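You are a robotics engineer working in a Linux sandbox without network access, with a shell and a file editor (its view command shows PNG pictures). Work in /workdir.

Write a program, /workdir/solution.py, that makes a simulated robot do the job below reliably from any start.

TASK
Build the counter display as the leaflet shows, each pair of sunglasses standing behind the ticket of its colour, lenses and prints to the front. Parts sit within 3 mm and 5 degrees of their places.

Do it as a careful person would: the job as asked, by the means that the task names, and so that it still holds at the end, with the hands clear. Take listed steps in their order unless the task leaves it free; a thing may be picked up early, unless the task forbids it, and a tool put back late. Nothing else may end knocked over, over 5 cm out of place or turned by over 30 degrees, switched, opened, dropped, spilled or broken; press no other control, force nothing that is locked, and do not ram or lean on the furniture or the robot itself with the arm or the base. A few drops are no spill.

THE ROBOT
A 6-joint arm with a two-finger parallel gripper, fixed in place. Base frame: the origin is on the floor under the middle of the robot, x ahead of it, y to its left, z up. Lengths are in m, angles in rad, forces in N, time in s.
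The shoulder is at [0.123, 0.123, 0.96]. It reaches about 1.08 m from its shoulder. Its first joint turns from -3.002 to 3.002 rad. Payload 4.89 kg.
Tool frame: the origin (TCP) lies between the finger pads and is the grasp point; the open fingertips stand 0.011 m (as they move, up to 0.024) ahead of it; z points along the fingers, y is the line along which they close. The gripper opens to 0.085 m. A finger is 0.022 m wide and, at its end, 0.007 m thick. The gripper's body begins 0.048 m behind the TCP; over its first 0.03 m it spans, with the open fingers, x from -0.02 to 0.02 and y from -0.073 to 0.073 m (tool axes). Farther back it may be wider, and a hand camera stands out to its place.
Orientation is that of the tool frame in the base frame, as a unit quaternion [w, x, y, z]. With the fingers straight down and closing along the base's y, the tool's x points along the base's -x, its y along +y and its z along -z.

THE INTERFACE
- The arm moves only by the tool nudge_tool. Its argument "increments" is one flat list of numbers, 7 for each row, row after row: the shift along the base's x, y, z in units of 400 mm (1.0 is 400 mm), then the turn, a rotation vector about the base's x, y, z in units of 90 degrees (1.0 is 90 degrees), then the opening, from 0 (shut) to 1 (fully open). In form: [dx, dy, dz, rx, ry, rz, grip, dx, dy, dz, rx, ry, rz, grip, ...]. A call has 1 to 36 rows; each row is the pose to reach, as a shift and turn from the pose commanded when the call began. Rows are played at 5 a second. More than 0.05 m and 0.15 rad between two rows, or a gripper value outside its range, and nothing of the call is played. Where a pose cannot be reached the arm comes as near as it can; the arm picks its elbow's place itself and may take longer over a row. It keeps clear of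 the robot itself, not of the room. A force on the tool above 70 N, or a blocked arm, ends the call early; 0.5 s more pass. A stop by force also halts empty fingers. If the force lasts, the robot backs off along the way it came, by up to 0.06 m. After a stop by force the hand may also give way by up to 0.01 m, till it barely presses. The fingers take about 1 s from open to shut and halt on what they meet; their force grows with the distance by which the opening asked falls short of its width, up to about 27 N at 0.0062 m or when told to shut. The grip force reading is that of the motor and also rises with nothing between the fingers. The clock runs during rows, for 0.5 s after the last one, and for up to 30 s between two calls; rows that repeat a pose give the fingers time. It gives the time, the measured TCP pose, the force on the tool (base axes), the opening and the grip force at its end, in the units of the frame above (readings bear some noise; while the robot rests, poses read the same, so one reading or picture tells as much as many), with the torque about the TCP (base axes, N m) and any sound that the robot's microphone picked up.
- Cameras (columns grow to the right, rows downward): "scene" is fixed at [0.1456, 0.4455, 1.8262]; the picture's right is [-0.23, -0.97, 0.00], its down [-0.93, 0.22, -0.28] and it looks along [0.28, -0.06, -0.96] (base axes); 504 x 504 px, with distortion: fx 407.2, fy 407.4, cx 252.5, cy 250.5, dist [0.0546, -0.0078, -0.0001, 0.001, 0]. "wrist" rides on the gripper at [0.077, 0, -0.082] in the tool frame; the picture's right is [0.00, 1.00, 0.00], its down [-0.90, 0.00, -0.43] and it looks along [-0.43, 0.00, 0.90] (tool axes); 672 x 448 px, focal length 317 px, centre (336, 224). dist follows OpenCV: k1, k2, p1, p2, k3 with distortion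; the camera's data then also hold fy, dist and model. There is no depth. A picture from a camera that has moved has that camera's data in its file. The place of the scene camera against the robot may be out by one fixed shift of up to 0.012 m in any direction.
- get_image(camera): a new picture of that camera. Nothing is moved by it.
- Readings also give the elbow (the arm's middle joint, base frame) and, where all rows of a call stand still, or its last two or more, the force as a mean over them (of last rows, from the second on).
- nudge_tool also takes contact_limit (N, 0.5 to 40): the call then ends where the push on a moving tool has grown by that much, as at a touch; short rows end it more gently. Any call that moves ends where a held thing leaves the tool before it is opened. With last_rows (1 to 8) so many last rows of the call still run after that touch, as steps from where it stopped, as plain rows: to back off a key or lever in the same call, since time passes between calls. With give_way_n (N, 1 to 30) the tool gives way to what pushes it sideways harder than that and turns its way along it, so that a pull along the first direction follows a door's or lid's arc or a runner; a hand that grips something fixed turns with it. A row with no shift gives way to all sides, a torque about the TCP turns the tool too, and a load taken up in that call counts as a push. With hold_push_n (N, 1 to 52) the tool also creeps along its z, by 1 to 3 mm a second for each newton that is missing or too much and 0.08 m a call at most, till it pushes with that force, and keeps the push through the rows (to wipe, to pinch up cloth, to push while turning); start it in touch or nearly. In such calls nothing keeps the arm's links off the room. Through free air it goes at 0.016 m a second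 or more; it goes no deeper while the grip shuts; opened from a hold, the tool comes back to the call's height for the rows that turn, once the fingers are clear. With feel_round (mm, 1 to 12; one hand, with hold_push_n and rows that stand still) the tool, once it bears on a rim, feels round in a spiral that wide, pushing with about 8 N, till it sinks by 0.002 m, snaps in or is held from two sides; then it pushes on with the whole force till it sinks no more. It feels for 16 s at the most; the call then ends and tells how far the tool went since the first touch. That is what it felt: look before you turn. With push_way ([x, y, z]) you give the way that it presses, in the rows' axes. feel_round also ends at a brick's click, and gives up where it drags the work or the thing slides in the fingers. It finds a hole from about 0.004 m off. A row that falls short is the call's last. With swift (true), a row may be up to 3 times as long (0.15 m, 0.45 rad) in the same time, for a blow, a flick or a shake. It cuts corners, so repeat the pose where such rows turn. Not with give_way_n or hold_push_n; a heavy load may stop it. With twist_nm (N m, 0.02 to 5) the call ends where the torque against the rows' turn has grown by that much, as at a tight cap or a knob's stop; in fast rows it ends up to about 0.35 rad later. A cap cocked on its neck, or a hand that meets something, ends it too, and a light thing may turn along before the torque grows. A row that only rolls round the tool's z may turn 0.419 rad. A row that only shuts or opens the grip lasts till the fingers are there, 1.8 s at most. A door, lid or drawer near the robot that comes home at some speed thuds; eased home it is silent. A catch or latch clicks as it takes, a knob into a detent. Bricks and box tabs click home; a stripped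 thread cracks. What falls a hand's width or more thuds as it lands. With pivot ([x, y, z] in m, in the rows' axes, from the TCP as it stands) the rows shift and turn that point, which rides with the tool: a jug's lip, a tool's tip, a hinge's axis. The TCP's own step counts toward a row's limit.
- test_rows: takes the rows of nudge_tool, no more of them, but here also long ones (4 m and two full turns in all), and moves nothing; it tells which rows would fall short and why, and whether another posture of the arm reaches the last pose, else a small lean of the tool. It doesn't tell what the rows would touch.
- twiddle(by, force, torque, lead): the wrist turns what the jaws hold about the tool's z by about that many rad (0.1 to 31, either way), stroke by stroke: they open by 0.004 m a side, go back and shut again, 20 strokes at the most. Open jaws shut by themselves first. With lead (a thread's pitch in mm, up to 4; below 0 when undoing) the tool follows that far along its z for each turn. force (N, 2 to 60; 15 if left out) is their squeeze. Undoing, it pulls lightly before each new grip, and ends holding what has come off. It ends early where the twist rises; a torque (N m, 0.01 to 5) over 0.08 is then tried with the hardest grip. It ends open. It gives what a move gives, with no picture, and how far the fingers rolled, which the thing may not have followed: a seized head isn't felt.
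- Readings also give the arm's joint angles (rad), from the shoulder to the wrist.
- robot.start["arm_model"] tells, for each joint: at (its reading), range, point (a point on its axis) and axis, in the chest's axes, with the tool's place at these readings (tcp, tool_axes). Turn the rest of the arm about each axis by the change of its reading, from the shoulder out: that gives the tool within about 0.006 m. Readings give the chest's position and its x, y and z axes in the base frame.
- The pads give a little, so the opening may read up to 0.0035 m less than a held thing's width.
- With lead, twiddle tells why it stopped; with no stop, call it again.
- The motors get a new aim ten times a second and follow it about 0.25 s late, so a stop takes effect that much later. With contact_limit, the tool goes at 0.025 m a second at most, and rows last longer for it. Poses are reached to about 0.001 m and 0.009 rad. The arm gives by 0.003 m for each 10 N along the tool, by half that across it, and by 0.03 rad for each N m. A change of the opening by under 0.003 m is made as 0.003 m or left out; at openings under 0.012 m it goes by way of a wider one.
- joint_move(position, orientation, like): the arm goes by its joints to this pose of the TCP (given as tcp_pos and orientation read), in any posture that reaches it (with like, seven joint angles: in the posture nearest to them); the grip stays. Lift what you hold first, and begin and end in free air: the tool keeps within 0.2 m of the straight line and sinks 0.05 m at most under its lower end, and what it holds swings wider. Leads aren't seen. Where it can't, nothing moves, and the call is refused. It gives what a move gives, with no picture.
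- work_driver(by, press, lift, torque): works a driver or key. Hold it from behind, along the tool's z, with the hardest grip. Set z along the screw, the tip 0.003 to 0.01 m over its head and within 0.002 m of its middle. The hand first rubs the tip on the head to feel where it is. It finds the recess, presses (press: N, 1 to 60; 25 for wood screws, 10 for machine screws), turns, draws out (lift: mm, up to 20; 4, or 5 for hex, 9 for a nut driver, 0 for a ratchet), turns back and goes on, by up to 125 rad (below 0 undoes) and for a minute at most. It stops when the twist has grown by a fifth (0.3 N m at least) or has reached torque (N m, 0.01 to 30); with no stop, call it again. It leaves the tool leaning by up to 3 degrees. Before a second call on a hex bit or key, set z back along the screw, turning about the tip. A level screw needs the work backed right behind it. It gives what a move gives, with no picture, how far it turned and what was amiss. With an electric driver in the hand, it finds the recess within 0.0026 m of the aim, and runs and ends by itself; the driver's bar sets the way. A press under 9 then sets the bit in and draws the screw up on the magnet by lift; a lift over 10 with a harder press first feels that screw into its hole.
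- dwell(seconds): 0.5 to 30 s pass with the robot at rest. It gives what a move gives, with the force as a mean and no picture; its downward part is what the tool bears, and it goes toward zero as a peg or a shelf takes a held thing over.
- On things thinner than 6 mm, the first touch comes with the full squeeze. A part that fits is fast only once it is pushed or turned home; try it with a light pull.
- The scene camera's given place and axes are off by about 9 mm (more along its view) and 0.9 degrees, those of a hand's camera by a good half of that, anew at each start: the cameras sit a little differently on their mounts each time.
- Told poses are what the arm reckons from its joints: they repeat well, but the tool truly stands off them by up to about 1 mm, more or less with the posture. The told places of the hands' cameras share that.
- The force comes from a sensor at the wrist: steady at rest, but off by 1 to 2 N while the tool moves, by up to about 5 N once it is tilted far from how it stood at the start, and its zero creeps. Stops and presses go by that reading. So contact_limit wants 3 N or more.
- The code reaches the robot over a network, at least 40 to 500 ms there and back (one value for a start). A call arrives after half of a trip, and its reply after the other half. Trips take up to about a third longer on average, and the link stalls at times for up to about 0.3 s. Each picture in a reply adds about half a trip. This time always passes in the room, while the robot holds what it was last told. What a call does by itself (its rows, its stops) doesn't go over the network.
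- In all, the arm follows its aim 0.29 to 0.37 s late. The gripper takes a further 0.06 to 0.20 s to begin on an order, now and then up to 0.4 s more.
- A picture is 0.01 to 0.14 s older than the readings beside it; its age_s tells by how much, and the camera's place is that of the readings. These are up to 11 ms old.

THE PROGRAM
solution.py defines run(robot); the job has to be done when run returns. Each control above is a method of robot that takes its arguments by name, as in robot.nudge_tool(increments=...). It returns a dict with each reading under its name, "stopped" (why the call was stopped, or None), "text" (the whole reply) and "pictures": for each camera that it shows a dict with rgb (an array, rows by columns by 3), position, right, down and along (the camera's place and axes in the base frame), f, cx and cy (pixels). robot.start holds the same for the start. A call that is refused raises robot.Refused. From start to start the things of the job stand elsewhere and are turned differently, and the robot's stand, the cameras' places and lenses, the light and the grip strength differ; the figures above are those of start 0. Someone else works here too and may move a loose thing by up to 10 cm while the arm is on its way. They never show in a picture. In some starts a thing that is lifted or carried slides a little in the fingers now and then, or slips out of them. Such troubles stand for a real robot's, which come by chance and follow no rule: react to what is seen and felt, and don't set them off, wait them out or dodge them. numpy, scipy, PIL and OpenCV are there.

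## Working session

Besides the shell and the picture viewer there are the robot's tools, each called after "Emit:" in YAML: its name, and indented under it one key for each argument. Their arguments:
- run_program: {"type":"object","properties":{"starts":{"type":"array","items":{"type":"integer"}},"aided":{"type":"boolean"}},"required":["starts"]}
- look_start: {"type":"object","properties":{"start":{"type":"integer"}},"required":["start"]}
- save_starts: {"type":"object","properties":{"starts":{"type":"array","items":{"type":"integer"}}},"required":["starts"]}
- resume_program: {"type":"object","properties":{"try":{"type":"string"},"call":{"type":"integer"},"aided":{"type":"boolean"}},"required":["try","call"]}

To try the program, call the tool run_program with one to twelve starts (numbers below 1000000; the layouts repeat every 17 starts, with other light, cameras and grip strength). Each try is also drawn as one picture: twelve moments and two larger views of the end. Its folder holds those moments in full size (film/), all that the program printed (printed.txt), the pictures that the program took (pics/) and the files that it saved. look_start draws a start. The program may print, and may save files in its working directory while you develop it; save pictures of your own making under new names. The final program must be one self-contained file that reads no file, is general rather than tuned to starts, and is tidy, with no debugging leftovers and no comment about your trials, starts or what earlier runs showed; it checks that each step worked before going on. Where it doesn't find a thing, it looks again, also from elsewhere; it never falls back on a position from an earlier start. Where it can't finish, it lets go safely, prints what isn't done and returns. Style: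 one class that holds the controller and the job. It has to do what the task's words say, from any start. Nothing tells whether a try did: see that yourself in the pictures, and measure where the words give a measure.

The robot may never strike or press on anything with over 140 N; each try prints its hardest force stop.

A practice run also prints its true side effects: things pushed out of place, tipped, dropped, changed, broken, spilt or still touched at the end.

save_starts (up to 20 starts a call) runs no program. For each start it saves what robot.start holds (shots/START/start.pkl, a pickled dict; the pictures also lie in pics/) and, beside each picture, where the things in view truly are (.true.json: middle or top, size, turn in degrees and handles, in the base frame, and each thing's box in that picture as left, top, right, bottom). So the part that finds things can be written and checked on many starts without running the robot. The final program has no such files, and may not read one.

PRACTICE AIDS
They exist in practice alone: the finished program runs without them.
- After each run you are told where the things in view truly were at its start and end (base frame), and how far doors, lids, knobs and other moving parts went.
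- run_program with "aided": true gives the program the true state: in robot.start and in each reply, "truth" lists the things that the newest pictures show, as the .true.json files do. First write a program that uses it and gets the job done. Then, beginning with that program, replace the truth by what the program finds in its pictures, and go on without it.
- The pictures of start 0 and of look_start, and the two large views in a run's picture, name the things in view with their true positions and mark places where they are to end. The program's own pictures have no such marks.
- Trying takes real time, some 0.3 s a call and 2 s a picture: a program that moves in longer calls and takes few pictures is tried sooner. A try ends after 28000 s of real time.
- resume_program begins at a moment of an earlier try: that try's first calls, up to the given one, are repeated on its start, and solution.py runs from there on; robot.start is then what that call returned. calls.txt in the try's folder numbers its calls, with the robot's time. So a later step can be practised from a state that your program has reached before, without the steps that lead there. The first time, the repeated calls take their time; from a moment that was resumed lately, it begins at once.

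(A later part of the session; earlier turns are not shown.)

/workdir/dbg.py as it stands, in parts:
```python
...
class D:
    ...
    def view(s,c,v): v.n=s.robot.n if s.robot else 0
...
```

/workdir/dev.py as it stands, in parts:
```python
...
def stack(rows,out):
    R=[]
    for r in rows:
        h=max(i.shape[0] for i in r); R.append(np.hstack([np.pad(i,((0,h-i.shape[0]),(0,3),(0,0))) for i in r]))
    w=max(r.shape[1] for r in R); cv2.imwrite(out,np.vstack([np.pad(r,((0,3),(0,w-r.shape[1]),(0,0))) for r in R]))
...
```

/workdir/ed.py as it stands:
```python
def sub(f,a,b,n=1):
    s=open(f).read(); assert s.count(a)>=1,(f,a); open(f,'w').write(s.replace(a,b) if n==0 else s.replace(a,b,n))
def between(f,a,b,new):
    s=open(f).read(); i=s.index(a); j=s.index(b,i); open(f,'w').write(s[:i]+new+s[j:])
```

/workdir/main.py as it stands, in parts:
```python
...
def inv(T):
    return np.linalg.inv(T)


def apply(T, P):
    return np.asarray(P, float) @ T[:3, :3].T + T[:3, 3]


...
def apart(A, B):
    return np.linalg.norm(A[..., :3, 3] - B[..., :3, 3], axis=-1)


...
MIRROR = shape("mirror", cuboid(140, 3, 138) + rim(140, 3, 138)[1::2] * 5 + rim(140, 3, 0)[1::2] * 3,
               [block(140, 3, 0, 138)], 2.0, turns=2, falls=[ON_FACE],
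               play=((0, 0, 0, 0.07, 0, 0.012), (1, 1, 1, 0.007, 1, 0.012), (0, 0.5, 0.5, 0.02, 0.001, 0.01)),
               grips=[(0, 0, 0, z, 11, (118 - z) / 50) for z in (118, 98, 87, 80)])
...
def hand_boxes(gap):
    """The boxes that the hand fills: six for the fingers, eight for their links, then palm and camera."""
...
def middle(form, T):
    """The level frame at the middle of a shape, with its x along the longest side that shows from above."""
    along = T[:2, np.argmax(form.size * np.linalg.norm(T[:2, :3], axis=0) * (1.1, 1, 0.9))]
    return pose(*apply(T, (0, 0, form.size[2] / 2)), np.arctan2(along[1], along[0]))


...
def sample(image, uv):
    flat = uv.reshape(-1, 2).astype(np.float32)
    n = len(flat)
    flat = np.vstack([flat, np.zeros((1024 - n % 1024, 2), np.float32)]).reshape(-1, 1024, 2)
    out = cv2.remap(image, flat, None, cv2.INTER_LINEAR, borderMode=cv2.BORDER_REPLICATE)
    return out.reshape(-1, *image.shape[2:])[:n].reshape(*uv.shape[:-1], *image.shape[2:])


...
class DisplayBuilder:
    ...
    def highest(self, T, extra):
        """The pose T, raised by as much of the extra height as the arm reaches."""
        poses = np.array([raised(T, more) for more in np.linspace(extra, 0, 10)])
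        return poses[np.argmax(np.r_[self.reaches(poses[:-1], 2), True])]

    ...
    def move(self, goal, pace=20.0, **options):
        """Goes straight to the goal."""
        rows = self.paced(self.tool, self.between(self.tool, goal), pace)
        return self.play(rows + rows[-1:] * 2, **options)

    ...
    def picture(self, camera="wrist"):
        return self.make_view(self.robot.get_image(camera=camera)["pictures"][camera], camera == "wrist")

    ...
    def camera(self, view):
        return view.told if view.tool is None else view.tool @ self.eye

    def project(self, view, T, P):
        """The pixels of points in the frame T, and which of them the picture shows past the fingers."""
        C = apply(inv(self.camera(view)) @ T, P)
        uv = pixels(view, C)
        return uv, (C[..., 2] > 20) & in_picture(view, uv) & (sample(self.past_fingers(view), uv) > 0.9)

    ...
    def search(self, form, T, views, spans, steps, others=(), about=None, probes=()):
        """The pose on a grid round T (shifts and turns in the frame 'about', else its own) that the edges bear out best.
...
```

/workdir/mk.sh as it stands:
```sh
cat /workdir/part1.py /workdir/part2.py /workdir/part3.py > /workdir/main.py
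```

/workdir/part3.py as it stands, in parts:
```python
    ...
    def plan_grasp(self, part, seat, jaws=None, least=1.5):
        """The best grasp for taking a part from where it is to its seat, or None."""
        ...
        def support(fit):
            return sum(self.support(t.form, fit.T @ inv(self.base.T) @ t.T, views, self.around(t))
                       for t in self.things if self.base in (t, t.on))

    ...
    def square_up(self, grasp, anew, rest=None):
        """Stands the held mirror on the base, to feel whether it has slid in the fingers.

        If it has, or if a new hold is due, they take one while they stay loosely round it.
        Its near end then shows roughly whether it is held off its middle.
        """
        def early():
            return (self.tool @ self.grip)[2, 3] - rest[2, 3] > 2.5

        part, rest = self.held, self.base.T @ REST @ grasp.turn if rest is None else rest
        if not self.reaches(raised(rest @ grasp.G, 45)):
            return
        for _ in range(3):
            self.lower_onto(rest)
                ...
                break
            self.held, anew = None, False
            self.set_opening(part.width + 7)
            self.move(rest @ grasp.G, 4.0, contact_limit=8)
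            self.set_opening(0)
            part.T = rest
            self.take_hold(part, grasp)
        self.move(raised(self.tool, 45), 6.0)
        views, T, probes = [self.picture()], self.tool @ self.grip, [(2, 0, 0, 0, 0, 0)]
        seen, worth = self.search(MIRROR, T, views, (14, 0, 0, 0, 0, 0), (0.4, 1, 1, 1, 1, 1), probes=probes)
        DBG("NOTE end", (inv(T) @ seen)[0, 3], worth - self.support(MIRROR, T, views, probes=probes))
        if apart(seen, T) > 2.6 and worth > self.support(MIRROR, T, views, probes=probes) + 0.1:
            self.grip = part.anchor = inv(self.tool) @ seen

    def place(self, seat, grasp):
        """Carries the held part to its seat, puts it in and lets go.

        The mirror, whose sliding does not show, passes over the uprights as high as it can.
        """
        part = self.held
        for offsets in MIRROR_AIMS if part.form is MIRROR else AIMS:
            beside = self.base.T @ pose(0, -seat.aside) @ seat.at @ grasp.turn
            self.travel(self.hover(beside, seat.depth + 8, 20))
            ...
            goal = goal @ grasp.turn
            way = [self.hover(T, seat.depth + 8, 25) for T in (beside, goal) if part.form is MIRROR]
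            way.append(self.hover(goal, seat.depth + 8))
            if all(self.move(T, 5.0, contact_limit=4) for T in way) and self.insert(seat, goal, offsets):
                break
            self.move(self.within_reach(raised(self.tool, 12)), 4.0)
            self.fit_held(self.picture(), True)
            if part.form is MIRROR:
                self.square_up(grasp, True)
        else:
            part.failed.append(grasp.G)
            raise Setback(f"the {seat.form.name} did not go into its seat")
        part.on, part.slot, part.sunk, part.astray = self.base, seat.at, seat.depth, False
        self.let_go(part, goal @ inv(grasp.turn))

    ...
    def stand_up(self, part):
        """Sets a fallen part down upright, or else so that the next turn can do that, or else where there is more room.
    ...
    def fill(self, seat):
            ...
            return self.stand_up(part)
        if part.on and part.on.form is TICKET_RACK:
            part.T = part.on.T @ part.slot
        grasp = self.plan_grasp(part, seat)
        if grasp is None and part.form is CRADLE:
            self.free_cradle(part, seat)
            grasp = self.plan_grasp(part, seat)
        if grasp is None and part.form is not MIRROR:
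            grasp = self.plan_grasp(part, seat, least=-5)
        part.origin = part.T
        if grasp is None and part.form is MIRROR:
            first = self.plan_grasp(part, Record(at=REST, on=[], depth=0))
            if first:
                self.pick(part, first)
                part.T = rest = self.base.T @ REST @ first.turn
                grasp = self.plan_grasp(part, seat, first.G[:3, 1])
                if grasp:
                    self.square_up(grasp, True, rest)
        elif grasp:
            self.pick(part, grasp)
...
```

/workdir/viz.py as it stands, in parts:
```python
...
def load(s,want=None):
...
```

View /workdir/v/a.png

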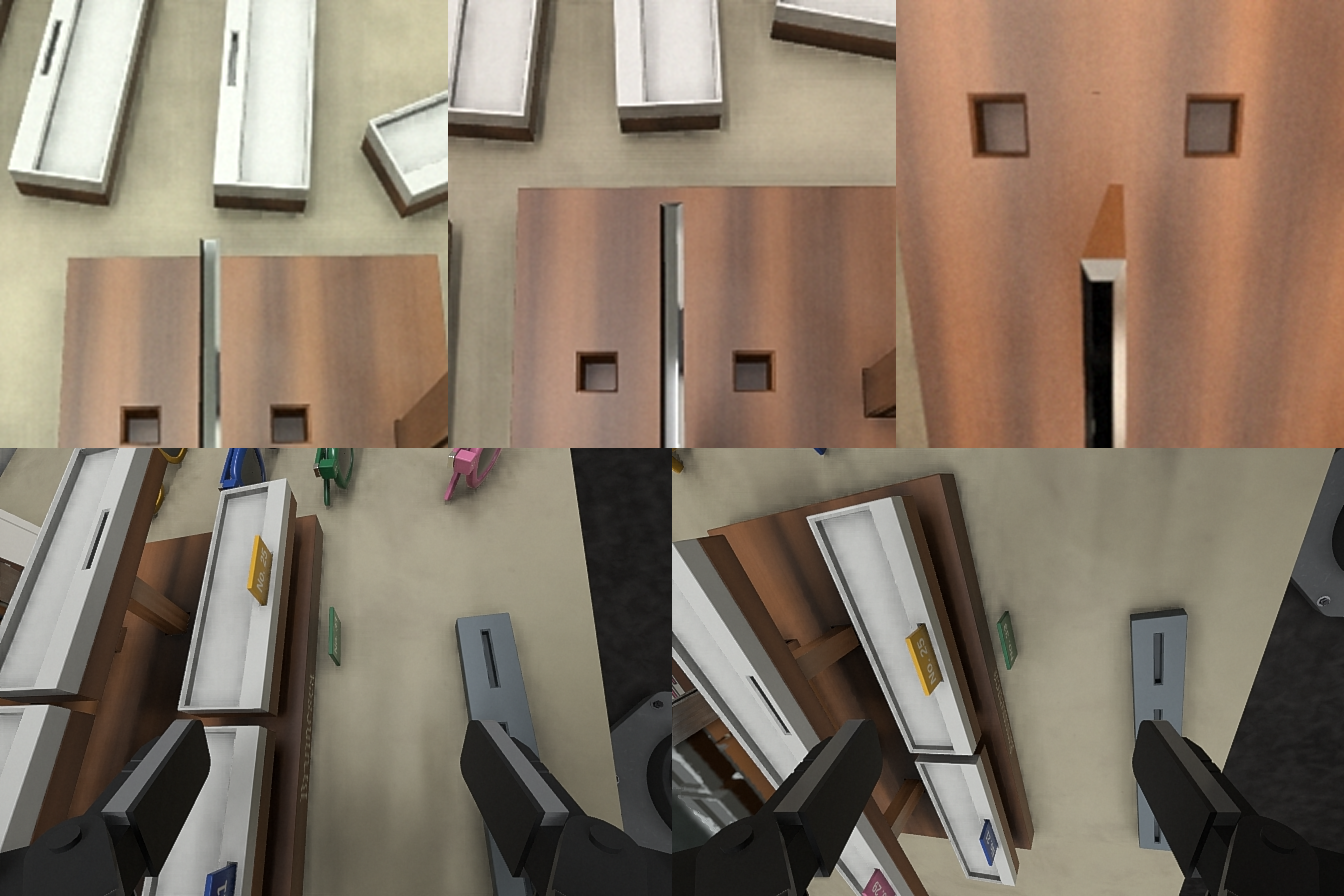

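```bash
cd /workdir && cat > ms2.py <<'E'
from viz import *
def end_offset(self,view,T):
    side=np.sign(apply(inv(T),self.camera(view)[:3,3])[0])
    X,Y=np.meshgrid(np.arange(48,92,0.25),(-3.2,3.2,-1.2,-0.6,0,0.6,1.2))
    shade=np.log(sample(view.smooth,self.project(view,T,np.stack([side*X,Y,0*X+137],-1))[0])+30)
    contrast=np.linalg.norm(shade[2:,None]-shade[:2],axis=-1).min(1).max(0)
    drop=np.convolve(contrast/(contrast+0.4),np.r_[-np.ones(16),np.ones(16)]/16,'valid')
    return side*(X[0,drop.argmax()]+3.875-70),drop.max(),side
for d in [d for a in sys.argv[1:] for d in sorted(glob.glob('runs/'+a+'*'))]:
    ns=[];on=False
    for l in open(d+'/dbg.txt'):
        w=l.split()
        if len(w)>2 and w[1]=='=====': on=w[2]=='mirror'
        if on and len(w)>1 and w[1]=='anchor': ns.append(int(w[0][1:]))
    if not ns: continue
    c,V,F,L=load(d,set(range(ns[0],ns[0]+32)));out=[]
    for f in F:
        if f['form']=='mirror' and f['n'] in V and f['views'][-1]==f['n'] and V[f['n']].hand[0,0,1]>-14:
            v=V[f['n']];c.eye=f['eye'];v.hand=hand_boxes(6)[:14]
            o,s,side=end_offset(c,v,f['T'])
            out.append('%.1f(%.2f)'%(o*side,s))
    print(d[5:],*out[:7],flush=True)
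    del c,V,F,L
E
timeout 570 python3 ms2.py 054 055 052 056 047 2>&1 | cut -c1-200
```

```text
054_start109 10.6(0.31) 11.1(0.31) 9.9(0.48) 9.6(0.38) 9.6(0.44) 9.6(0.31) 9.6(0.34)
055_start109 10.4(0.33) 10.4(0.35) 10.4(0.45) 1.4(0.43) 1.9(0.42)
052_start103 10.1(0.29) 7.1(0.36) -0.1(0.43) 14.1(0.38) 13.9(0.50)
052_start109 -15.1(0.38) -0.4(0.44) -0.1(0.51) -0.1(0.55) 0.1(0.52)
052_start113 0.1(0.49) 0.1(0.53) 0.1(0.66) -0.9(0.37) -0.6(0.35)
052_start86 3.6(0.42) -1.6(0.45) 2.9(0.39) -1.1(0.34) -1.1(0.35)
052_start87 -1.1(0.70) -1.1(0.64) -1.4(0.12) -1.6(0.27) -1.6(0.36)
052_start96 -0.4(0.59) -1.9(0.66) -0.4(0.71) -0.4(0.56) -0.4(0.57)
056_start120 6.6(0.40) -2.1(0.45) -1.1(0.37) 5.9(0.29) 5.9(0.36) 10.6(0.49) 10.6(0.48)
056_start121 0.4(0.70) 0.4(0.66) -1.4(0.37) -1.9(0.23) -1.9(0.36)
056_start122 0.1(0.60) 0.1(0.56) -0.6(0.36) 0.6(0.42) 0.1(0.33) 7.4(0.43) 0.4(0.55)
056_start123 1.6(0.27) 3.1(0.36) -0.1(0.53) 9.1(0.34) 9.4(0.46)
056_start124 -0.1(0.39) -0.1(0.58) -0.1(0.60) -0.1(0.56) -0.6(0.50)
056_start126 16.6(0.24) -2.9(0.38) -1.6(0.37) -2.6(0.44) -2.6(0.29)
056_start127 0.4(0.20) 0.4(0.23) 0.1(0.31) -16.9(0.27) -14.4(0.23)
056_start128 -0.9(0.40) -1.9(0.46) -1.1(0.37) 7.1(0.32) -0.9(0.28)
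056_start130 0.1(0.45) 0.1(0.54) 0.1(0.63) -1.6(0.38) -0.4(0.37)
047_start100 -1.1(0.45) -16.9(0.26) 0.9(0.63) 0.9(0.67)
047_start101 1.4(0.31) 1.1(0.46) 7.4(0.38) 7.1(0.44)
047_start102 0.1(0.65) -0.4(0.65) -0.6(0.54) -0.4(0.55)
047_start103 7.9(0.32) 8.4(0.33) 11.6(0.31) 12.1(0.48)
047_start104 0.9(0.57) 1.1(0.59) 0.6(0.36) 0.9(0.48)
047_start105 1.1(0.59) 0.9(0.52) 5.6(0.31) 7.4(0.36)
047_start106 9.9(0.33) 10.6(0.35) 8.6(0.33) 8.4(0.33)
047_start107 -1.1(0.41) -0.9(0.44) -1.1(0.62) -1.6(0.58)
047_start108 4.6(0.50) 5.1(0.46) -2.1(0.25) 4.1(0.24)
047_start99 4.9(0.42) -0.9(0.49) 4.1(0.25) 4.1(0.30)
```

```bash
cd /workdir && cat > e_d.py <<'E'
from ed import *
f='part3.py'
sub(f,'''        Its near end then shows roughly whether it is held off its middle.
''','')
between(f,'''        views, T, probes = [self.picture()], self.tool @ self.grip''','''    def place(self, seat, grasp):''','''
    def find_mirror_end(self):
        """Notes if the mirror is held well off its middle, by what its near end shows against two backgrounds."""
        views, probes = [self.picture()], [(2, 0, 0, 0, 0, 0)]
        self.move(self.highest(self.tool, 40), 6.0)
        views.append(self.picture())
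        views[0].tool, T = views[1].tool, self.held.T
        seen, worth = self.search(MIRROR, T, views, (14, 0, 0, 0, 0, 0), (0.4, 1, 1, 1, 1, 1), probes=probes)
        DBG("NOTE end", (inv(T) @ seen)[0, 3], worth - self.support(MIRROR, T, views, probes=probes))
        if apart(seen, T) > 2.6 and worth > self.support(MIRROR, T, views, probes=probes) + 0.1:
            self.grip = self.held.anchor = inv(self.tool) @ seen

''')
sub(f,'''                self.square_up(grasp, True)
''','''                self.square_up(grasp, True)
                self.find_mirror_end()
''')
sub(f,'''        part.origin = part.T
        if grasp is None and part.form is MIRROR:''','''        if grasp is None and not part.on and part.form is not MIRROR:
            return self.stand_up(part)
        part.origin = part.T
        if grasp is None and part.form is MIRROR:''')
sub(f,'''            grasp = self.plan_grasp(part, seat, least=-5)
        if grasp is None and not part.on and part.form is not MIRROR:
            return self.stand_up(part)
''','''            grasp = self.plan_grasp(part, seat, least=-5)
            if grasp is None and not part.on:
                return self.stand_up(part)
''')
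E
cat ed.py; python3 e_d.py && sh mk.sh && sed -n '/def square_up/,/def proper/p' part3.py | tail -52; ls runs/056_start121/state4*
```

```text
def sub(f,a,b,n=1):
    s=open(f).read(); assert s.count(a)>=1,(f,a); open(f,'w').write(s.replace(a,b) if n==0 else s.replace(a,b,n))
def between(f,a,b,new):
    s=open(f).read(); i=s.index(a); j=s.index(b,i); open(f,'w').write(s[:i]+new+s[j:])
            self.set_opening(0)
            part.T = rest
            self.take_hold(part, grasp)
        self.move(raised(self.tool, 45), 6.0)

    def find_mirror_end(self):
        """Notes if the mirror is held well off its middle, by what its near end shows against two backgrounds."""
        views, probes = [self.picture()], [(2, 0, 0, 0, 0, 0)]
        self.move(self.highest(self.tool, 40), 6.0)
        views.append(self.picture())
        views[0].tool, T = views[1].tool, self.held.T
        seen, worth = self.search(MIRROR, T, views, (14, 0, 0, 0, 0, 0), (0.4, 1, 1, 1, 1, 1), probes=probes)
        DBG("NOTE end", (inv(T) @ seen)[0, 3], worth - self.support(MIRROR, T, views, probes=probes))
        if apart(seen, T) > 2.6 and worth > self.support(MIRROR, T, views, probes=probes) + 0.1:
            self.grip = self.held.anchor = inv(self.tool) @ seen

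    def place(self, seat, grasp):
        """Carries the held part to its seat, puts it in and lets go.

        The mirror, whose sliding does not show, passes over the uprights as high as it can.
        """
        part = self.held
        for offsets in MIRROR_AIMS if part.form is MIRROR else AIMS:
            beside = self.base.T @ pose(0, -seat.aside) @ seat.at @ grasp.turn
            self.travel(self.hover(beside, seat.depth + 8, 20))
            self.fit_held(self.picture())
            jolted = not self.move(self.hover(beside, seat.depth + 8), 5.0, contact_limit=4)
            view = self.picture()
            if self.fit_held(view, jolted) > 3 or jolted:
                self.move(self.hover(beside, seat.depth + 8), 5.0, contact_limit=4)
                view = self.picture()
            goal = self.measure_seat(seat, view)
            if goal is None:
                self.sight(self.base)
                continue
            goal = goal @ grasp.turn
            way = [self.hover(T, seat.depth + 8, 25) for T in (beside, goal) if part.form is MIRROR]
            way.append(self.hover(goal, seat.depth + 8))
            if all(self.move(T, 5.0, contact_limit=4) for T in way) and self.insert(seat, goal, offsets):
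                break
            self.move(self.within_reach(raised(self.tool, 12)), 4.0)
            self.fit_held(self.picture(), True)
            if part.form is MIRROR:
                self.square_up(grasp, True)
                self.find_mirror_end()
        else:
            part.failed.append(grasp.G)
            raise Setback(f"the {seat.form.name} did not go into its seat")
        part.on, part.slot, part.sunk, part.astray = self.base, seat.at, seat.depth, False
        self.let_go(part, goal @ inv(grasp.turn))

    def proper(self, seat):
runs/056_start121/state424.pkl
runs/056_start121/state43.pkl
runs/056_start121/state452.pkl
runs/056_start121/state465.pkl
runs/056_start121/state486.pkl
runs/056_start121/state490.pkl
runs/056_start121/state494.pkl
runs/056_start121/state498.pkl
```

```bash
cd /workdir && echo "[{'state':'051_start109/state106','do':'c.seats[2].part=None','seats':[2]},{'state':'056_start121/state486','seats':[15]}]" > resume.txt
```

```text
(no output)
```

Emit:
resume_program:
  try: "048_start109"
  call: 107

```text
start 109: the program ran to its end; ended at 343 s after 61 calls; force stops 0; side effects: none; picture: runs/057_start109/film.png
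truly, at the start (base frame, m): display base middle [0.565, 0.52, 0.751], turned -44.0 degrees; short post middle [0.708, 0.115, 0.763], turned -164.0 degrees; display cradle middle [0.203, 0.6, 0.751], turned -41.0 degrees; blue ticket middle [0.444, 0.348, 0.757], turned -39.0 degrees; blue sunglasses middle [0.765, 0.285, 0.764], turned 142.0 degrees; short post middle [0.655, 0.119, 0.763], turned -134.0 degrees; display cradle middle [0.258, 0.663, 0.751], turned -45.0 degrees; yellow ticket middle [0.397, 0.386, 0.757], turned -39.0 degrees; yellow sunglasses middle [0.872, 0.357, 0.764], turned -71.0 degrees; tall post middle [0.862, 0.13, 0.794], turned -50.0 degrees; display cradle middle [0.343, 0.716, 0.751], turned -52.0 degrees; pink ticket middle [0.35, 0.423, 0.757], turned -39.0 degrees; pink sunglasses middle [0.582, 0.2, 0.764], turned -33.0 degrees; tall post middle [0.9, 0.163, 0.794], turned -50.0 degrees; display cradle middle [0.437, 0.878, 0.751], turned -118.0 degrees; green ticket middle [0.491, 0.311, 0.757], turned -39.0 degrees
truly, at the end (base frame, m): display base middle [0.565, 0.52, 0.751], turned -44.0 degrees; short post middle [0.708, 0.115, 0.763], turned -164.0 degrees; display cradle middle [0.203, 0.6, 0.751], turned -41.0 degrees; blue sunglasses middle [0.765, 0.285, 0.764], turned 142.0 degrees; short post middle [0.655, 0.119, 0.763], turned -134.0 degrees; display cradle middle [0.258, 0.663, 0.751], turned -45.0 degrees; yellow sunglasses middle [0.872, 0.357, 0.764], turned -71.0 degrees; tall post middle [0.862, 0.13, 0.794], turned -50.0 degrees; display cradle middle [0.343, 0.716, 0.751], turned -52.0 degrees; pink sunglasses middle [0.582, 0.2, 0.764], turned -33.0 degrees; tall post middle [0.9, 0.163, 0.794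], turned -50.0 degrees; display cradle middle [0.437, 0.878, 0.751], turned -118.0 degrees; green ticket middle [0.491, 0.311, 0.757], turned -39.0 degrees; green sunglasses middle [0.734, 0.203, 0.764], turned -61.0 degrees; grooved upright middle [0.562, 0.626, 0.829], turned -44.0 degrees; grooved upright middle [0.671, 0.522, 0.829], turned -44.0 degrees
```

Emit:
resume_program:
  try: "056_start121"
  call: 486
  aided: true

```text
start 121: the program ran to its end; ended at 1213 s after 51 calls; force stops 0; side effects: none; picture: runs/058_start121/film.png
truly, at the start (base frame, m): display base middle [0.572, 0.646, 0.751], turned -40.0 degrees; short post middle [0.87, 0.246, 0.763], turned -169.0 degrees; display cradle middle [0.149, 0.735, 0.751], turned -44.0 degrees; blue ticket middle [0.395, 0.455, 0.757], turned -38.0 degrees; blue sunglasses middle [0.737, 0.419, 0.764], turned -48.0 degrees; short post middle [0.823, 0.164, 0.763], turned -64.0 degrees; display cradle middle [0.259, 0.738, 0.751], turned -38.0 degrees; yellow ticket middle [0.348, 0.492, 0.757], turned -38.0 degrees; yellow sunglasses middle [0.824, 0.504, 0.764], turned -51.0 degrees; tall post middle [0.768, 0.272, 0.794], turned -44.0 degrees; display cradle middle [0.33, 0.826, 0.751], turned -63.0 degrees; pink ticket middle [0.3, 0.528, 0.757], turned -38.0 degrees; pink sunglasses middle [0.577, 0.272, 0.764], turned -75.0 degrees; tall post middle [0.803, 0.308, 0.794], turned -44.0 degrees; display cradle middle [0.428, 0.945, 0.751], turned 35.0 degrees; green ticket middle [0.443, 0.419, 0.757], turned -38.0 degrees
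truly, at the end (base frame, m): display base middle [0.544, 0.611, 0.751], turned -40.0 degrees; display cradle middle [0.57, 0.51, 0.793], turned -40.0 degrees; blue ticket middle [0.426, 0.603, 0.809], turned -39.0 degrees; blue sunglasses middle [0.737, 0.419, 0.764], turned -48.0 degrees; display cradle middle [0.615, 0.565, 0.843], turned -40.0 degrees; yellow ticket middle [0.557, 0.495, 0.809], turned -40.0 degrees; yellow sunglasses middle [0.824, 0.504, 0.764], turned -51.0 degrees; tall post middle [0.489, 0.678, 0.794], turned -40.0 degrees; display cradle middle [0.438, 0.618, 0.793], turned -39.0 degrees; pink ticket middle [0.473, 0.658, 0.859], turned -40.0 degrees; pink sunglasses middle [0.577, 0.272, 0.764], turned -75.0 degrees; tall post middle [0.619, 0.569, 0.794], turned 50.0 degrees; display cradle middle [0.485, 0.673, 0.843], turned -40.0 degrees; green ticket middle [0.603, 0.55, 0.859], turned -39.0 degrees; green sunglasses middle [0.68, 0.352, 0.764], turned -50.0 degrees; grooved upright middle [0.534, 0.716, 0.829], turned 140.0 degrees
```

```bash
cd /workdir && grep -h -E "NOTE|insert|placed|SETBACK|====" runs/057*/dbg.txt runs/058*/dbg.txt | cut -c1-170 | head -50
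```

```text
#1 ===== mirror None [0.00 74.0 22.0]
#4 placed mirror 435 (0.54 0.55 [1.62 -0.23 0.26] [0.62 -0.06 6.50]) (0.54 0.55 [1.62 -0.23 0.26] [0.62 -0.06 6.50])
#16 NOTE square 0.23 False
#28 insert (0 0) 149.2 [0.30 -1.30 0.20] [-0.38 -0.90 149.2]
#35 NOTE square -0.93 True
#42 NOTE square 0.09 False
#46 NOTE end -6.00 0.36
#56 insert (0 0) 0.45 [0.30 -1.50 0.30] [0.91 -0.36 0.45]
#61 placed mirror 431 (0.78 0.64 [-0.36 0.87 -0.41] [0.44 -0.88 0.11]) (0.78 0.64 [-0.36 0.87 -0.41] [0.44 -0.88 0.11])
#1 ===== ticket green [85.0 -9.50 107.0]
#5 NOTE stand up 8.73 [0.00 0.00 1.00] [60.7 -202.6] [[0.00 0.56 -0.83] [0.00 -20.7 34.2]]
#19 ===== ticket green [85.0 -9.50 107.0]
#27 NOTE recover (0.82 0.57 540 None [-0.39 -1.38 0.03] [-0.00 -0.00 1.00]) (0.82 0.57 540 None [-0.39 -1.38 0.03] [-0.00 -0.00 1.00]) (0.58 0.44 582 None [0.50 1.05 0.48
#44 insert (0 0) 6.95 [-0.20 0.40 0.30] [0.85 -0.46 6.95]
#51 placed cradle 1267 (0.88 0.73 [-0.51 0.22 -0.19] [-0.16 -0.12 0.09]) (0.88 0.73 [-0.51 0.22 -0.19] [-0.16 -0.12 0.09])
#51 placed ticket 284 (0.83 0.56 [-0.04 -0.52 0.07] [0.00 0.51 1.52]) (0.76 0.61 [0.09 -0.05 -0.99] [-1.84 -0.60 -0.30])
```

```bash
cd /workdir && rm -f resume.txt && for i in 1 2 3; do cp part$i.py p${i}_v15.py; done; cat > s2.sh <<'E'
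python3 sm.py "$@" | grep -v -E "mirror ins -?[0-5] \| #[0-9]+ NOTE square -?[012]... False$|^   ins  \| #[0-9]+ draw [^|]*$" | sed -E 's/NOTE recover \(([0-9.]+ [0-9.]+) [^|]*/rec \1 /g' | cut -c1-260
E
```

```text
(no output)
```

Emit:
run_program:
  starts: [119,125,129,131,132,133,134,135,136,137]
  aided: true

```text
start 119: the program ran to its end; ended at 1158 s after 591 calls; force stops 0; side effects: none; picture: runs/059_start119/film.png
truly, at the start (base frame, m): display base middle [0.502, 0.636, 0.751], turned -45.0 degrees; short post middle [0.904, 0.445, 0.763], turned 64.0 degrees; display cradle middle [0.144, 0.652, 0.751], turned 128.0 degrees; blue ticket middle [0.368, 0.41, 0.757], turned -52.0 degrees; blue sunglasses middle [0.699, 0.359, 0.764], turned -47.0 degrees; short post middle [0.495, 0.35, 0.763], turned 111.0 degrees; display cradle middle [0.191, 0.722, 0.751], turned -44.0 degrees; yellow ticket middle [0.331, 0.457, 0.757], turned -52.0 degrees; yellow sunglasses middle [0.725, 0.448, 0.764], turned -24.0 degrees; tall post middle [0.77, 0.206, 0.794], turned -39.0 degrees; display cradle middle [0.264, 0.787, 0.751], turned -45.0 degrees; pink ticket middle [0.294, 0.504, 0.757], turned -52.0 degrees; pink sunglasses middle [0.594, 0.216, 0.764], turned 106.0 degrees; tall post middle [0.802, 0.245, 0.794], turned -39.0 degrees; display cradle middle [0.376, 0.881, 0.751], turned 63.0 degrees; green ticket middle [0.405, 0.363, 0.757], turned -52.0 degrees
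truly, at the end (base frame, m): display base middle [0.502, 0.636, 0.751], turned -45.0 degrees; display cradle middle [0.518, 0.532, 0.793], turned -46.0 degrees; blue ticket middle [0.385, 0.639, 0.809], turned -45.0 degrees; blue sunglasses middle [0.403, 0.658, 0.822], turned -46.0 degrees; display cradle middle [0.569, 0.583, 0.843], turned -46.0 degrees; yellow ticket middle [0.504, 0.518, 0.809], turned -46.0 degrees; yellow sunglasses middle [0.522, 0.537, 0.822], turned -47.0 degrees; tall post middle [0.454, 0.707, 0.794], turned -45.0 degrees; display cradle middle [0.398, 0.653, 0.793], turned -45.0 degrees; pink ticket middle [0.436, 0.69, 0.859], turned -46.0 degrees; pink sunglasses middle [0.454, 0.708, 0.872], turned -46.0 degrees; tall post middle [0.573, 0.587, 0.794], turned 44.0 degrees; display cradle middle [0.45, 0.704, 0.843], turned -46.0 degrees; green ticket middle [0.555, 0.569, 0.859], turned -46.0 degrees; green sunglasses middle [0.573, 0.586, 0.872], turned -46.0 degrees; grooved upright middle [0.502, 0.741, 0.829], turned 135.0 degrees

start 125: the program ran to its end; ended at 1204 s after 555 calls; force stops 0; side effects: none; picture: runs/059_start125/film.png
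truly, at the start (base frame, m): display base middle [0.561, 0.522, 0.751], turned -45.0 degrees; short post middle [0.647, 0.299, 0.763], turned -81.0 degrees; display cradle middle [0.217, 0.601, 0.751], turned 127.0 degrees; blue ticket middle [0.462, 0.322, 0.757], turned -50.0 degrees; blue sunglasses middle [0.779, 0.276, 0.764], turned -53.0 degrees; short post middle [0.683, 0.12, 0.763], turned -121.0 degrees; display cradle middle [0.282, 0.663, 0.751], turned -44.0 degrees; yellow ticket middle [0.424, 0.368, 0.757], turned -50.0 degrees; yellow sunglasses middle [0.828, 0.355, 0.764], turned -51.0 degrees; tall post middle [0.835, 0.144, 0.794], turned -40.0 degrees; display cradle middle [0.36, 0.717, 0.751], turned -51.0 degrees; pink ticket middle [0.386, 0.414, 0.757], turned -50.0 degrees; pink sunglasses middle [0.608, 0.189, 0.764], turned 98.0 degrees; tall post middle [0.867, 0.182, 0.794], turned -40.0 degrees; display cradle middle [0.556, 0.862, 0.751], turned -162.0 degrees; green ticket middle [0.501, 0.276, 0.757], turned -50.0 degrees
truly, at the end (base frame, m): display base middle [0.561, 0.522, 0.751], turned -45.0 degrees; display cradle middle [0.508, 0.589, 0.843], turned -45.0 degrees; blue ticket middle [0.444, 0.524, 0.809], turned -45.0 degrees; blue sunglasses middle [0.462, 0.543, 0.822], turned -45.0 degrees; display cradle middle [0.457, 0.538, 0.793], turned -45.0 degrees; yellow ticket middle [0.564, 0.404, 0.809], turned -45.0 degrees; yellow sunglasses middle [0.583, 0.424, 0.822], turned -47.0 degrees; tall post middle [0.513, 0.593, 0.794], turned -45.0 degrees; display cradle middle [0.578, 0.418, 0.793], turned -45.0 degrees; pink ticket middle [0.494, 0.575, 0.859], turned -45.0 degrees; pink sunglasses middle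 [0.514, 0.593, 0.872], turned -46.0 degrees; tall post middle [0.633, 0.473, 0.794], turned 45.0 degrees; display cradle middle [0.629, 0.47, 0.843], turned -45.0 degrees; green ticket middle [0.615, 0.456, 0.859], turned -44.0 degrees; green sunglasses middle [0.634, 0.474, 0.872], turned -44.0 degrees; grooved upright middle [0.56, 0.627, 0.829], turned 135.0 degrees

start 129: the program ran to its end; ended at 1286 s after 638 calls; force stops 0; side effects: none; picture: runs/059_start129/film.png
truly, at the start (base frame, m): display base middle [0.542, 0.598, 0.751], turned -39.0 degrees; short post middle [0.818, 0.159, 0.763], turned -46.0 degrees; display cradle middle [0.109, 0.665, 0.751], turned -51.0 degrees; blue ticket middle [0.327, 0.468, 0.757], turned -46.0 degrees; blue sunglasses middle [0.719, 0.357, 0.764], turned -36.0 degrees; short post middle [0.88, 0.328, 0.763], turned 59.0 degrees; display cradle middle [0.201, 0.724, 0.751], turned -50.0 degrees; yellow ticket middle [0.285, 0.511, 0.757], turned -46.0 degrees; yellow sunglasses middle [0.808, 0.476, 0.764], turned -68.0 degrees; tall post middle [0.716, 0.184, 0.794], turned -43.0 degrees; display cradle middle [0.319, 0.786, 0.751], turned -64.0 degrees; pink ticket middle [0.243, 0.554, 0.757], turned -46.0 degrees; pink sunglasses middle [0.539, 0.255, 0.764], turned 124.0 degrees; tall post middle [0.751, 0.221, 0.794], turned -43.0 degrees; display cradle middle [0.385, 0.886, 0.751], turned 134.0 degrees; green ticket middle [0.369, 0.425, 0.757], turned -46.0 degrees
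truly, at the end (base frame, m): display base middle [0.542, 0.598, 0.751], turned -39.0 degrees; display cradle middle [0.437, 0.605, 0.793], turned -40.0 degrees; blue ticket middle [0.425, 0.59, 0.809], turned -40.0 degrees; blue sunglasses middle [0.442, 0.609, 0.822], turned -39.0 degrees; display cradle middle [0.569, 0.496, 0.793], turned -39.0 degrees; yellow ticket middle [0.557, 0.481, 0.809], turned -39.0 degrees; yellow sunglasses middle [0.574, 0.502, 0.822], turned -40.0 degrees; tall post middle [0.487, 0.664, 0.794], turned -39.0 degrees; display cradle middle [0.615, 0.552, 0.843], turned -39.0 degrees; pink ticket middle [0.472, 0.645, 0.859], turned -39.0 degrees; pink sunglasses middle [0.489, 0.663, 0.872], turned -41.0 degrees; tall post middle [0.618, 0.557, 0.794], turned 141.0 degrees; display cradle middle [0.484, 0.66, 0.843], turned -39.0 degrees; green ticket middle [0.602, 0.537, 0.859], turned -39.0 degrees; green sunglasses middle [0.618, 0.557, 0.872], turned -39.0 degrees; grooved upright middle [0.531, 0.703, 0.829], turned 141.0 degrees

start 131: the program ran to its end; ended at 1194 s after 571 calls; force stops 0; side effects: none; picture: runs/059_start131/film.png
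truly, at the start (base frame, m): display base middle [0.437, 0.607, 0.751], turned -47.0 degrees; short post middle [0.763, 0.182, 0.763], turned -108.0 degrees; display cradle middle [0.051, 0.692, 0.751], turned -52.0 degrees; blue ticket middle [0.278, 0.445, 0.757], turned -43.0 degrees; blue sunglasses middle [0.596, 0.369, 0.764], turned -22.0 degrees; short post middle [0.444, 0.393, 0.763], turned -118.0 degrees; display cradle middle [0.129, 0.742, 0.751], turned -49.0 degrees; yellow ticket middle [0.234, 0.486, 0.757], turned -43.0 degrees; yellow sunglasses middle [0.703, 0.435, 0.764], turned -23.0 degrees; tall post middle [0.665, 0.219, 0.794], turned -46.0 degrees; display cradle middle [0.193, 0.787, 0.751], turned -45.0 degrees; pink ticket middle [0.19, 0.527, 0.757], turned -43.0 degrees; pink sunglasses middle [0.399, 0.307, 0.764], turned 93.0 degrees; tall post middle [0.7, 0.254, 0.794], turned -46.0 degrees; display cradle middle [0.275, 0.844, 0.751], turned 115.0 degrees; green ticket middle [0.322, 0.405, 0.757], turned -43.0 degrees
truly, at the end (base frame, m): display base middle [0.437, 0.607, 0.751], turned -47.0 degrees; display cradle middle [0.502, 0.552, 0.843], turned -47.0 degrees; blue ticket middle [0.319, 0.615, 0.809], turned -47.0 degrees; blue sunglasses middle [0.338, 0.632, 0.822], turned -47.0 degrees; display cradle middle [0.334, 0.628, 0.793], turned -47.0 degrees; yellow ticket middle [0.435, 0.49, 0.809], turned -47.0 degrees; yellow sunglasses middle [0.454, 0.509, 0.822], turned -49.0 degrees; tall post middle [0.39, 0.681, 0.794], turned -47.0 degrees; display cradle middle [0.386, 0.677, 0.843], turned -47.0 degrees; pink ticket middle [0.372, 0.663, 0.859], turned -47.0 degrees; pink sunglasses middle [0.39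, 0.682, 0.872], turned -49.0 degrees; tall post middle [0.506, 0.556, 0.794], turned 43.0 degrees; display cradle middle [0.449, 0.504, 0.793], turned -47.0 degrees; green ticket middle [0.488, 0.538, 0.859], turned -47.0 degrees; green sunglasses middle [0.506, 0.557, 0.872], turned -47.0 degrees; grooved upright middle [0.439, 0.713, 0.829], turned 133.0 degrees

start 132: the program ran to its end; ended at 1382 s after 579 calls; force stops 0; side effects: none; picture: runs/059_start132/film.png
truly, at the start (base frame, m): display base middle [0.477, 0.572, 0.751], turned -48.0 degrees; short post middle [0.739, 0.068, 0.763], turned 55.0 degrees; display cradle middle [0.083, 0.643, 0.751], turned 117.0 degrees; blue ticket middle [0.298, 0.389, 0.757], turned -42.0 degrees; blue sunglasses middle [0.621, 0.315, 0.764], turned -43.0 degrees; short post middle [0.564, 0.157, 0.763], turned -75.0 degrees; display cradle middle [0.167, 0.69, 0.751], turned -45.0 degrees; yellow ticket middle [0.254, 0.429, 0.757], turned -42.0 degrees; yellow sunglasses middle [0.672, 0.397, 0.764], turned -85.0 degrees; tall post middle [0.742, 0.208, 0.794], turned -37.0 degrees; display cradle middle [0.232, 0.772, 0.751], turned -28.0 degrees; pink ticket middle [0.209, 0.469, 0.757], turned -42.0 degrees; pink sunglasses middle [0.511, 0.242, 0.764], turned -13.0 degrees; tall post middle [0.772, 0.248, 0.794], turned -37.0 degrees; display cradle middle [0.395, 0.892, 0.751], turned 12.0 degrees; green ticket middle [0.343, 0.348, 0.757], turned -42.0 degrees
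truly, at the end (base frame, m): display base middle [0.477, 0.572, 0.751], turned -48.0 degrees; display cradle middle [0.374, 0.594, 0.793], turned -48.0 degrees; blue ticket middle [0.36, 0.581, 0.809], turned -48.0 degrees; blue sunglasses middle [0.38, 0.598, 0.822], turned -48.0 degrees; display cradle middle [0.489, 0.468, 0.793], turned -48.0 degrees; yellow ticket middle [0.474, 0.455, 0.809], turned -48.0 degrees; yellow sunglasses middle [0.494, 0.471, 0.822], turned -48.0 degrees; tall post middle [0.432, 0.646, 0.794], turned -48.0 degrees; display cradle middle [0.542, 0.516, 0.843], turned -48.0 degrees; pink ticket middle [0.413, 0.629, 0.859], turned -48.0 degrees; pink sunglasses middle [0.432, 0.647, 0.872], turned -50.0 degrees; tall post middle [0.547, 0.52, 0.794], turned 43.0 degrees; display cradle middle [0.428, 0.642, 0.843], turned -47.0 degrees; green ticket middle [0.528, 0.503, 0.859], turned -48.0 degrees; green sunglasses middle [0.547, 0.52, 0.872], turned -48.0 degrees; grooved upright middle [0.481, 0.677, 0.829], turned 133.0 degrees

start 133: the program ran to its end; ended at 1218 s after 584 calls; force stops 0; side effects: none; picture: runs/059_start133/film.png
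truly, at the start (base frame, m): display base middle [0.531, 0.53, 0.751], turned -46.0 degrees; short post middle [0.527, 0.288, 0.763], turned -130.0 degrees; display cradle middle [0.173, 0.561, 0.751], turned -37.0 degrees; blue ticket middle [0.371, 0.369, 0.757], turned -38.0 degrees; blue sunglasses middle [0.696, 0.298, 0.764], turned -26.0 degrees; short post middle [0.868, 0.197, 0.763], turned -109.0 degrees; display cradle middle [0.237, 0.634, 0.751], turned -47.0 degrees; yellow ticket middle [0.324, 0.407, 0.757], turned -38.0 degrees; yellow sunglasses middle [0.822, 0.434, 0.764], turned -73.0 degrees; tall post middle [0.754, 0.165, 0.794], turned -44.0 degrees; display cradle middle [0.297, 0.731, 0.751], turned -53.0 degrees; pink ticket middle [0.277, 0.444, 0.757], turned -38.0 degrees; pink sunglasses middle [0.569, 0.142, 0.764], turned -63.0 degrees; tall post middle [0.789, 0.201, 0.794], turned -44.0 degrees; display cradle middle [0.312, 0.832, 0.751], turned 138.0 degrees; green ticket middle [0.418, 0.332, 0.757], turned -38.0 degrees
truly, at the end (base frame, m): display base middle [0.531, 0.53, 0.751], turned -46.0 degrees; display cradle middle [0.546, 0.427, 0.793], turned -46.0 degrees; blue ticket middle [0.414, 0.534, 0.809], turned -46.0 degrees; blue sunglasses middle [0.431, 0.552, 0.822], turned -46.0 degrees; display cradle middle [0.428, 0.548, 0.793], turned -45.0 degrees; yellow ticket middle [0.533, 0.413, 0.809], turned -45.0 degrees; yellow sunglasses middle [0.551, 0.431, 0.822], turned -46.0 degrees; tall post middle [0.483, 0.602, 0.794], turned -46.0 degrees; display cradle middle [0.598, 0.477, 0.843], turned -46.0 degrees; pink ticket middle [0.464, 0.585, 0.859], turned -46.0 degrees; pink sunglasses middle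 [0.484, 0.602, 0.872], turned -47.0 degrees; tall post middle [0.602, 0.481, 0.794], turned 44.0 degrees; display cradle middle [0.479, 0.598, 0.843], turned -46.0 degrees; green ticket middle [0.584, 0.463, 0.859], turned -46.0 degrees; green sunglasses middle [0.603, 0.481, 0.872], turned -46.0 degrees; grooved upright middle [0.531, 0.635, 0.829], turned 135.0 degrees

start 134: the program ran to its end; ended at 1375 s after 627 calls; force stops 0; side effects: none; picture: runs/059_start134/film.png
truly, at the start (base frame, m): display base middle [0.45, 0.611, 0.751], turned -46.0 degrees; short post middle [0.822, 0.22, 0.763], turned -115.0 degrees; display cradle middle [0.081, 0.673, 0.751], turned -43.0 degrees; blue ticket middle [0.3, 0.418, 0.757], turned -48.0 degrees; blue sunglasses middle [0.577, 0.363, 0.764], turned -41.0 degrees; short post middle [0.483, 0.387, 0.763], turned -14.0 degrees; display cradle middle [0.128, 0.738, 0.751], turned -44.0 degrees; yellow ticket middle [0.26, 0.463, 0.757], turned -48.0 degrees; yellow sunglasses middle [0.676, 0.391, 0.764], turned -53.0 degrees; tall post middle [0.686, 0.229, 0.794], turned -47.0 degrees; display cradle middle [0.203, 0.784, 0.751], turned -52.0 degrees; pink ticket middle [0.22, 0.508, 0.757], turned -48.0 degrees; pink sunglasses middle [0.528, 0.238, 0.764], turned -37.0 degrees; tall post middle [0.723, 0.263, 0.794], turned -47.0 degrees; display cradle middle [0.321, 0.974, 0.751], turned -133.0 degrees; green ticket middle [0.34, 0.374, 0.757], turned -48.0 degrees
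truly, at the end (base frame, m): display base middle [0.45, 0.611, 0.751], turned -46.0 degrees; display cradle middle [0.347, 0.63, 0.793], turned -46.0 degrees; blue ticket middle [0.332, 0.617, 0.809], turned -46.0 degrees; blue sunglasses middle [0.351, 0.634, 0.822], turned -47.0 degrees; display cradle middle [0.464, 0.508, 0.793], turned -46.0 degrees; yellow ticket middle [0.45, 0.495, 0.809], turned -46.0 degrees; yellow sunglasses middle [0.469, 0.512, 0.822], turned -47.0 degrees; tall post middle [0.403, 0.684, 0.794], turned -46.0 degrees; display cradle middle [0.398, 0.68, 0.843], turned -46.0 degrees; pink ticket middle [0.384, 0.667, 0.859], turned -45.0 degrees; pink sunglasses middle [0.404, 0.685, 0.872], turned -47.0 degrees; tall post middle [0.521, 0.561, 0.794], turned 44.0 degrees; display cradle middle [0.517, 0.557, 0.843], turned -46.0 degrees; green ticket middle [0.503, 0.544, 0.859], turned -45.0 degrees; green sunglasses middle [0.521, 0.561, 0.872], turned -46.0 degrees; grooved upright middle [0.451, 0.717, 0.829], turned 133.0 degrees

start 135: the program ran to its end; ended at 1136 s after 574 calls; force stops 0; side effects: show pink pair on the floor; picture: runs/059_start135/film.png
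truly, at the start (base frame, m): display base middle [0.599, 0.517, 0.751], turned -43.0 degrees; short post middle [0.571, 0.264, 0.763], turned 147.0 degrees; display cradle middle [0.177, 0.605, 0.751], turned -56.0 degrees; blue ticket middle [0.446, 0.334, 0.757], turned -42.0 degrees; blue sunglasses middle [0.782, 0.287, 0.764], turned -32.0 degrees; short post middle [0.96, 0.367, 0.763], turned 149.0 degrees; display cradle middle [0.284, 0.625, 0.751], turned -39.0 degrees; yellow ticket middle [0.401, 0.374, 0.757], turned -42.0 degrees; yellow sunglasses middle [0.879, 0.436, 0.764], turned -51.0 degrees; tall post middle [0.894, 0.21, 0.794], turned -42.0 degrees; display cradle middle [0.341, 0.713, 0.751], turned -37.0 degrees; pink ticket middle [0.357, 0.414, 0.757], turned -42.0 degrees; pink sunglasses middle [0.614, 0.149, 0.764], turned -52.0 degrees; tall post middle [0.927, 0.247, 0.794], turned -42.0 degrees; display cradle middle [0.458, 0.778, 0.751], turned 124.0 degrees; green ticket middle [0.491, 0.294, 0.757], turned -42.0 degrees
truly, at the end (base frame, m): display base middle [0.599, 0.517, 0.751], turned -43.0 degrees; display cradle middle [0.668, 0.466, 0.843], turned -43.0 degrees; blue ticket middle [0.482, 0.516, 0.809], turned -42.0 degrees; blue sunglasses middle [0.499, 0.535, 0.822], turned -45.0 degrees; display cradle middle [0.495, 0.53, 0.793], turned -43.0 degrees; yellow ticket middle [0.605, 0.4, 0.809], turned -43.0 degrees; yellow sunglasses middle [0.623, 0.419, 0.822], turned -44.0 degrees; tall post middle [0.548, 0.587, 0.794], turned -43.0 degrees; display cradle middle [0.619, 0.414, 0.793], turned -43.0 degrees; pink ticket middle [0.53, 0.569, 0.859], turned -43.0 degrees; pink sunglasses middle [0.189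, -0.56, 0.013], turned 46.0 degrees; tall post middle [0.672, 0.47, 0.794], turned 47.0 degrees; display cradle middle [0.544, 0.583, 0.843], turned -43.0 degrees; green ticket middle [0.654, 0.452, 0.859], turned -43.0 degrees; green sunglasses middle [0.673, 0.47, 0.872], turned -43.0 degrees; grooved upright middle [0.595, 0.622, 0.829], turned -43.0 degrees
Not done: step 8, pink sunglasses: the sunglasses is lost.

start 136: the program ran to its end; ended at 1390 s after 585 calls; force stops 0; side effects: none; picture: runs/059_start136/film.png
truly, at the start (base frame, m): display base middle [0.502, 0.635, 0.751], turned -46.0 degrees; short post middle [0.904, 0.444, 0.763], turned 64.0 degrees; display cradle middle [0.144, 0.652, 0.751], turned 128.0 degrees; blue ticket middle [0.368, 0.41, 0.757], turned -52.0 degrees; blue sunglasses middle [0.699, 0.359, 0.764], turned -47.0 degrees; short post middle [0.495, 0.35, 0.763], turned 111.0 degrees; display cradle middle [0.191, 0.722, 0.751], turned -44.0 degrees; yellow ticket middle [0.331, 0.457, 0.757], turned -52.0 degrees; yellow sunglasses middle [0.725, 0.447, 0.764], turned -24.0 degrees; tall post middle [0.77, 0.206, 0.794], turned -39.0 degrees; display cradle middle [0.264, 0.787, 0.751], turned -45.0 degrees; pink ticket middle [0.294, 0.504, 0.757], turned -52.0 degrees; pink sunglasses middle [0.595, 0.216, 0.764], turned 106.0 degrees; tall post middle [0.802, 0.244, 0.794], turned -39.0 degrees; display cradle middle [0.377, 0.88, 0.751], turned 63.0 degrees; green ticket middle [0.405, 0.363, 0.757], turned -52.0 degrees
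truly, at the end (base frame, m): display base middle [0.502, 0.635, 0.751], turned -46.0 degrees; display cradle middle [0.399, 0.653, 0.793], turned -45.0 degrees; blue ticket middle [0.385, 0.64, 0.809], turned -45.0 degrees; blue sunglasses middle [0.403, 0.657, 0.822], turned -46.0 degrees; display cradle middle [0.518, 0.532, 0.793], turned -45.0 degrees; yellow ticket middle [0.504, 0.518, 0.809], turned -46.0 degrees; yellow sunglasses middle [0.522, 0.537, 0.822], turned -46.0 degrees; tall post middle [0.454, 0.707, 0.794], turned -46.0 degrees; display cradle middle [0.57, 0.582, 0.843], turned -45.0 degrees; pink ticket middle [0.436, 0.69, 0.859], turned -45.0 degrees; pink sunglasses middle [0.454, 0.707, 0.872], turned -46.0 degrees; tall post middle [0.574, 0.586, 0.794], turned 45.0 degrees; display cradle middle [0.45, 0.703, 0.843], turned -45.0 degrees; green ticket middle [0.556, 0.568, 0.859], turned -45.0 degrees; green sunglasses middle [0.574, 0.586, 0.872], turned -45.0 degrees; grooved upright middle [0.502, 0.741, 0.829], turned 135.0 degrees

start 137: the program ran to its end; ended at 1162 s after 595 calls; force stops 0; side effects: none; picture: runs/059_start137/film.png
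truly, at the start (base frame, m): display base middle [0.661, 0.541, 0.751], turned -48.0 degrees; short post middle [0.916, 0.009, 0.763], turned -103.0 degrees; display cradle middle [0.294, 0.584, 0.751], turned 142.0 degrees; blue ticket middle [0.557, 0.323, 0.757], turned -38.0 degrees; blue sunglasses middle [0.861, 0.281, 0.764], turned -44.0 degrees; short post middle [0.83, 0.162, 0.763], turned -104.0 degrees; display cradle middle [0.349, 0.692, 0.751], turned -41.0 degrees; yellow ticket middle [0.51, 0.36, 0.757], turned -38.0 degrees; yellow sunglasses middle [0.944, 0.339, 0.764], turned -15.0 degrees; tall post middle [0.897, 0.12, 0.794], turned -42.0 degrees; display cradle middle [0.462, 0.748, 0.751], turned -55.0 degrees; pink ticket middle [0.463, 0.397, 0.757], turned -38.0 degrees; pink sunglasses middle [0.677, 0.16, 0.764], turned -47.0 degrees; tall post middle [0.93, 0.157, 0.794], turned -42.0 degrees; display cradle middle [0.478, 0.928, 0.751], turned -32.0 degrees; green ticket middle [0.604, 0.286, 0.757], turned -38.0 degrees
truly, at the end (base frame, m): display base middle [0.639, 0.522, 0.751], turned -48.0 degrees; display cradle middle [0.589, 0.592, 0.843], turned -48.0 degrees; blue ticket middle [0.521, 0.531, 0.809], turned -49.0 degrees; blue sunglasses middle [0.541, 0.549, 0.822], turned -50.0 degrees; display cradle middle [0.65, 0.418, 0.793], turned -48.0 degrees; yellow ticket middle [0.636, 0.404, 0.809], turned -47.0 degrees; yellow sunglasses middle [0.656, 0.422, 0.822], turned -49.0 degrees; tall post middle [0.594, 0.595, 0.794], turned -48.0 degrees; display cradle middle [0.536, 0.544, 0.793], turned -48.0 degrees; pink ticket middle [0.574, 0.579, 0.859], turned -48.0 degrees; pink sunglasses middle [0.596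, 0.595, 0.872], turned -48.0 degrees; tall post middle [0.708, 0.469, 0.794], turned 42.0 degrees; display cradle middle [0.704, 0.465, 0.843], turned -47.0 degrees; green ticket middle [0.69, 0.452, 0.859], turned -47.0 degrees; green sunglasses middle [0.709, 0.47, 0.872], turned -48.0 degrees; grooved upright middle [0.643, 0.627, 0.829], turned -48.0 degrees
```

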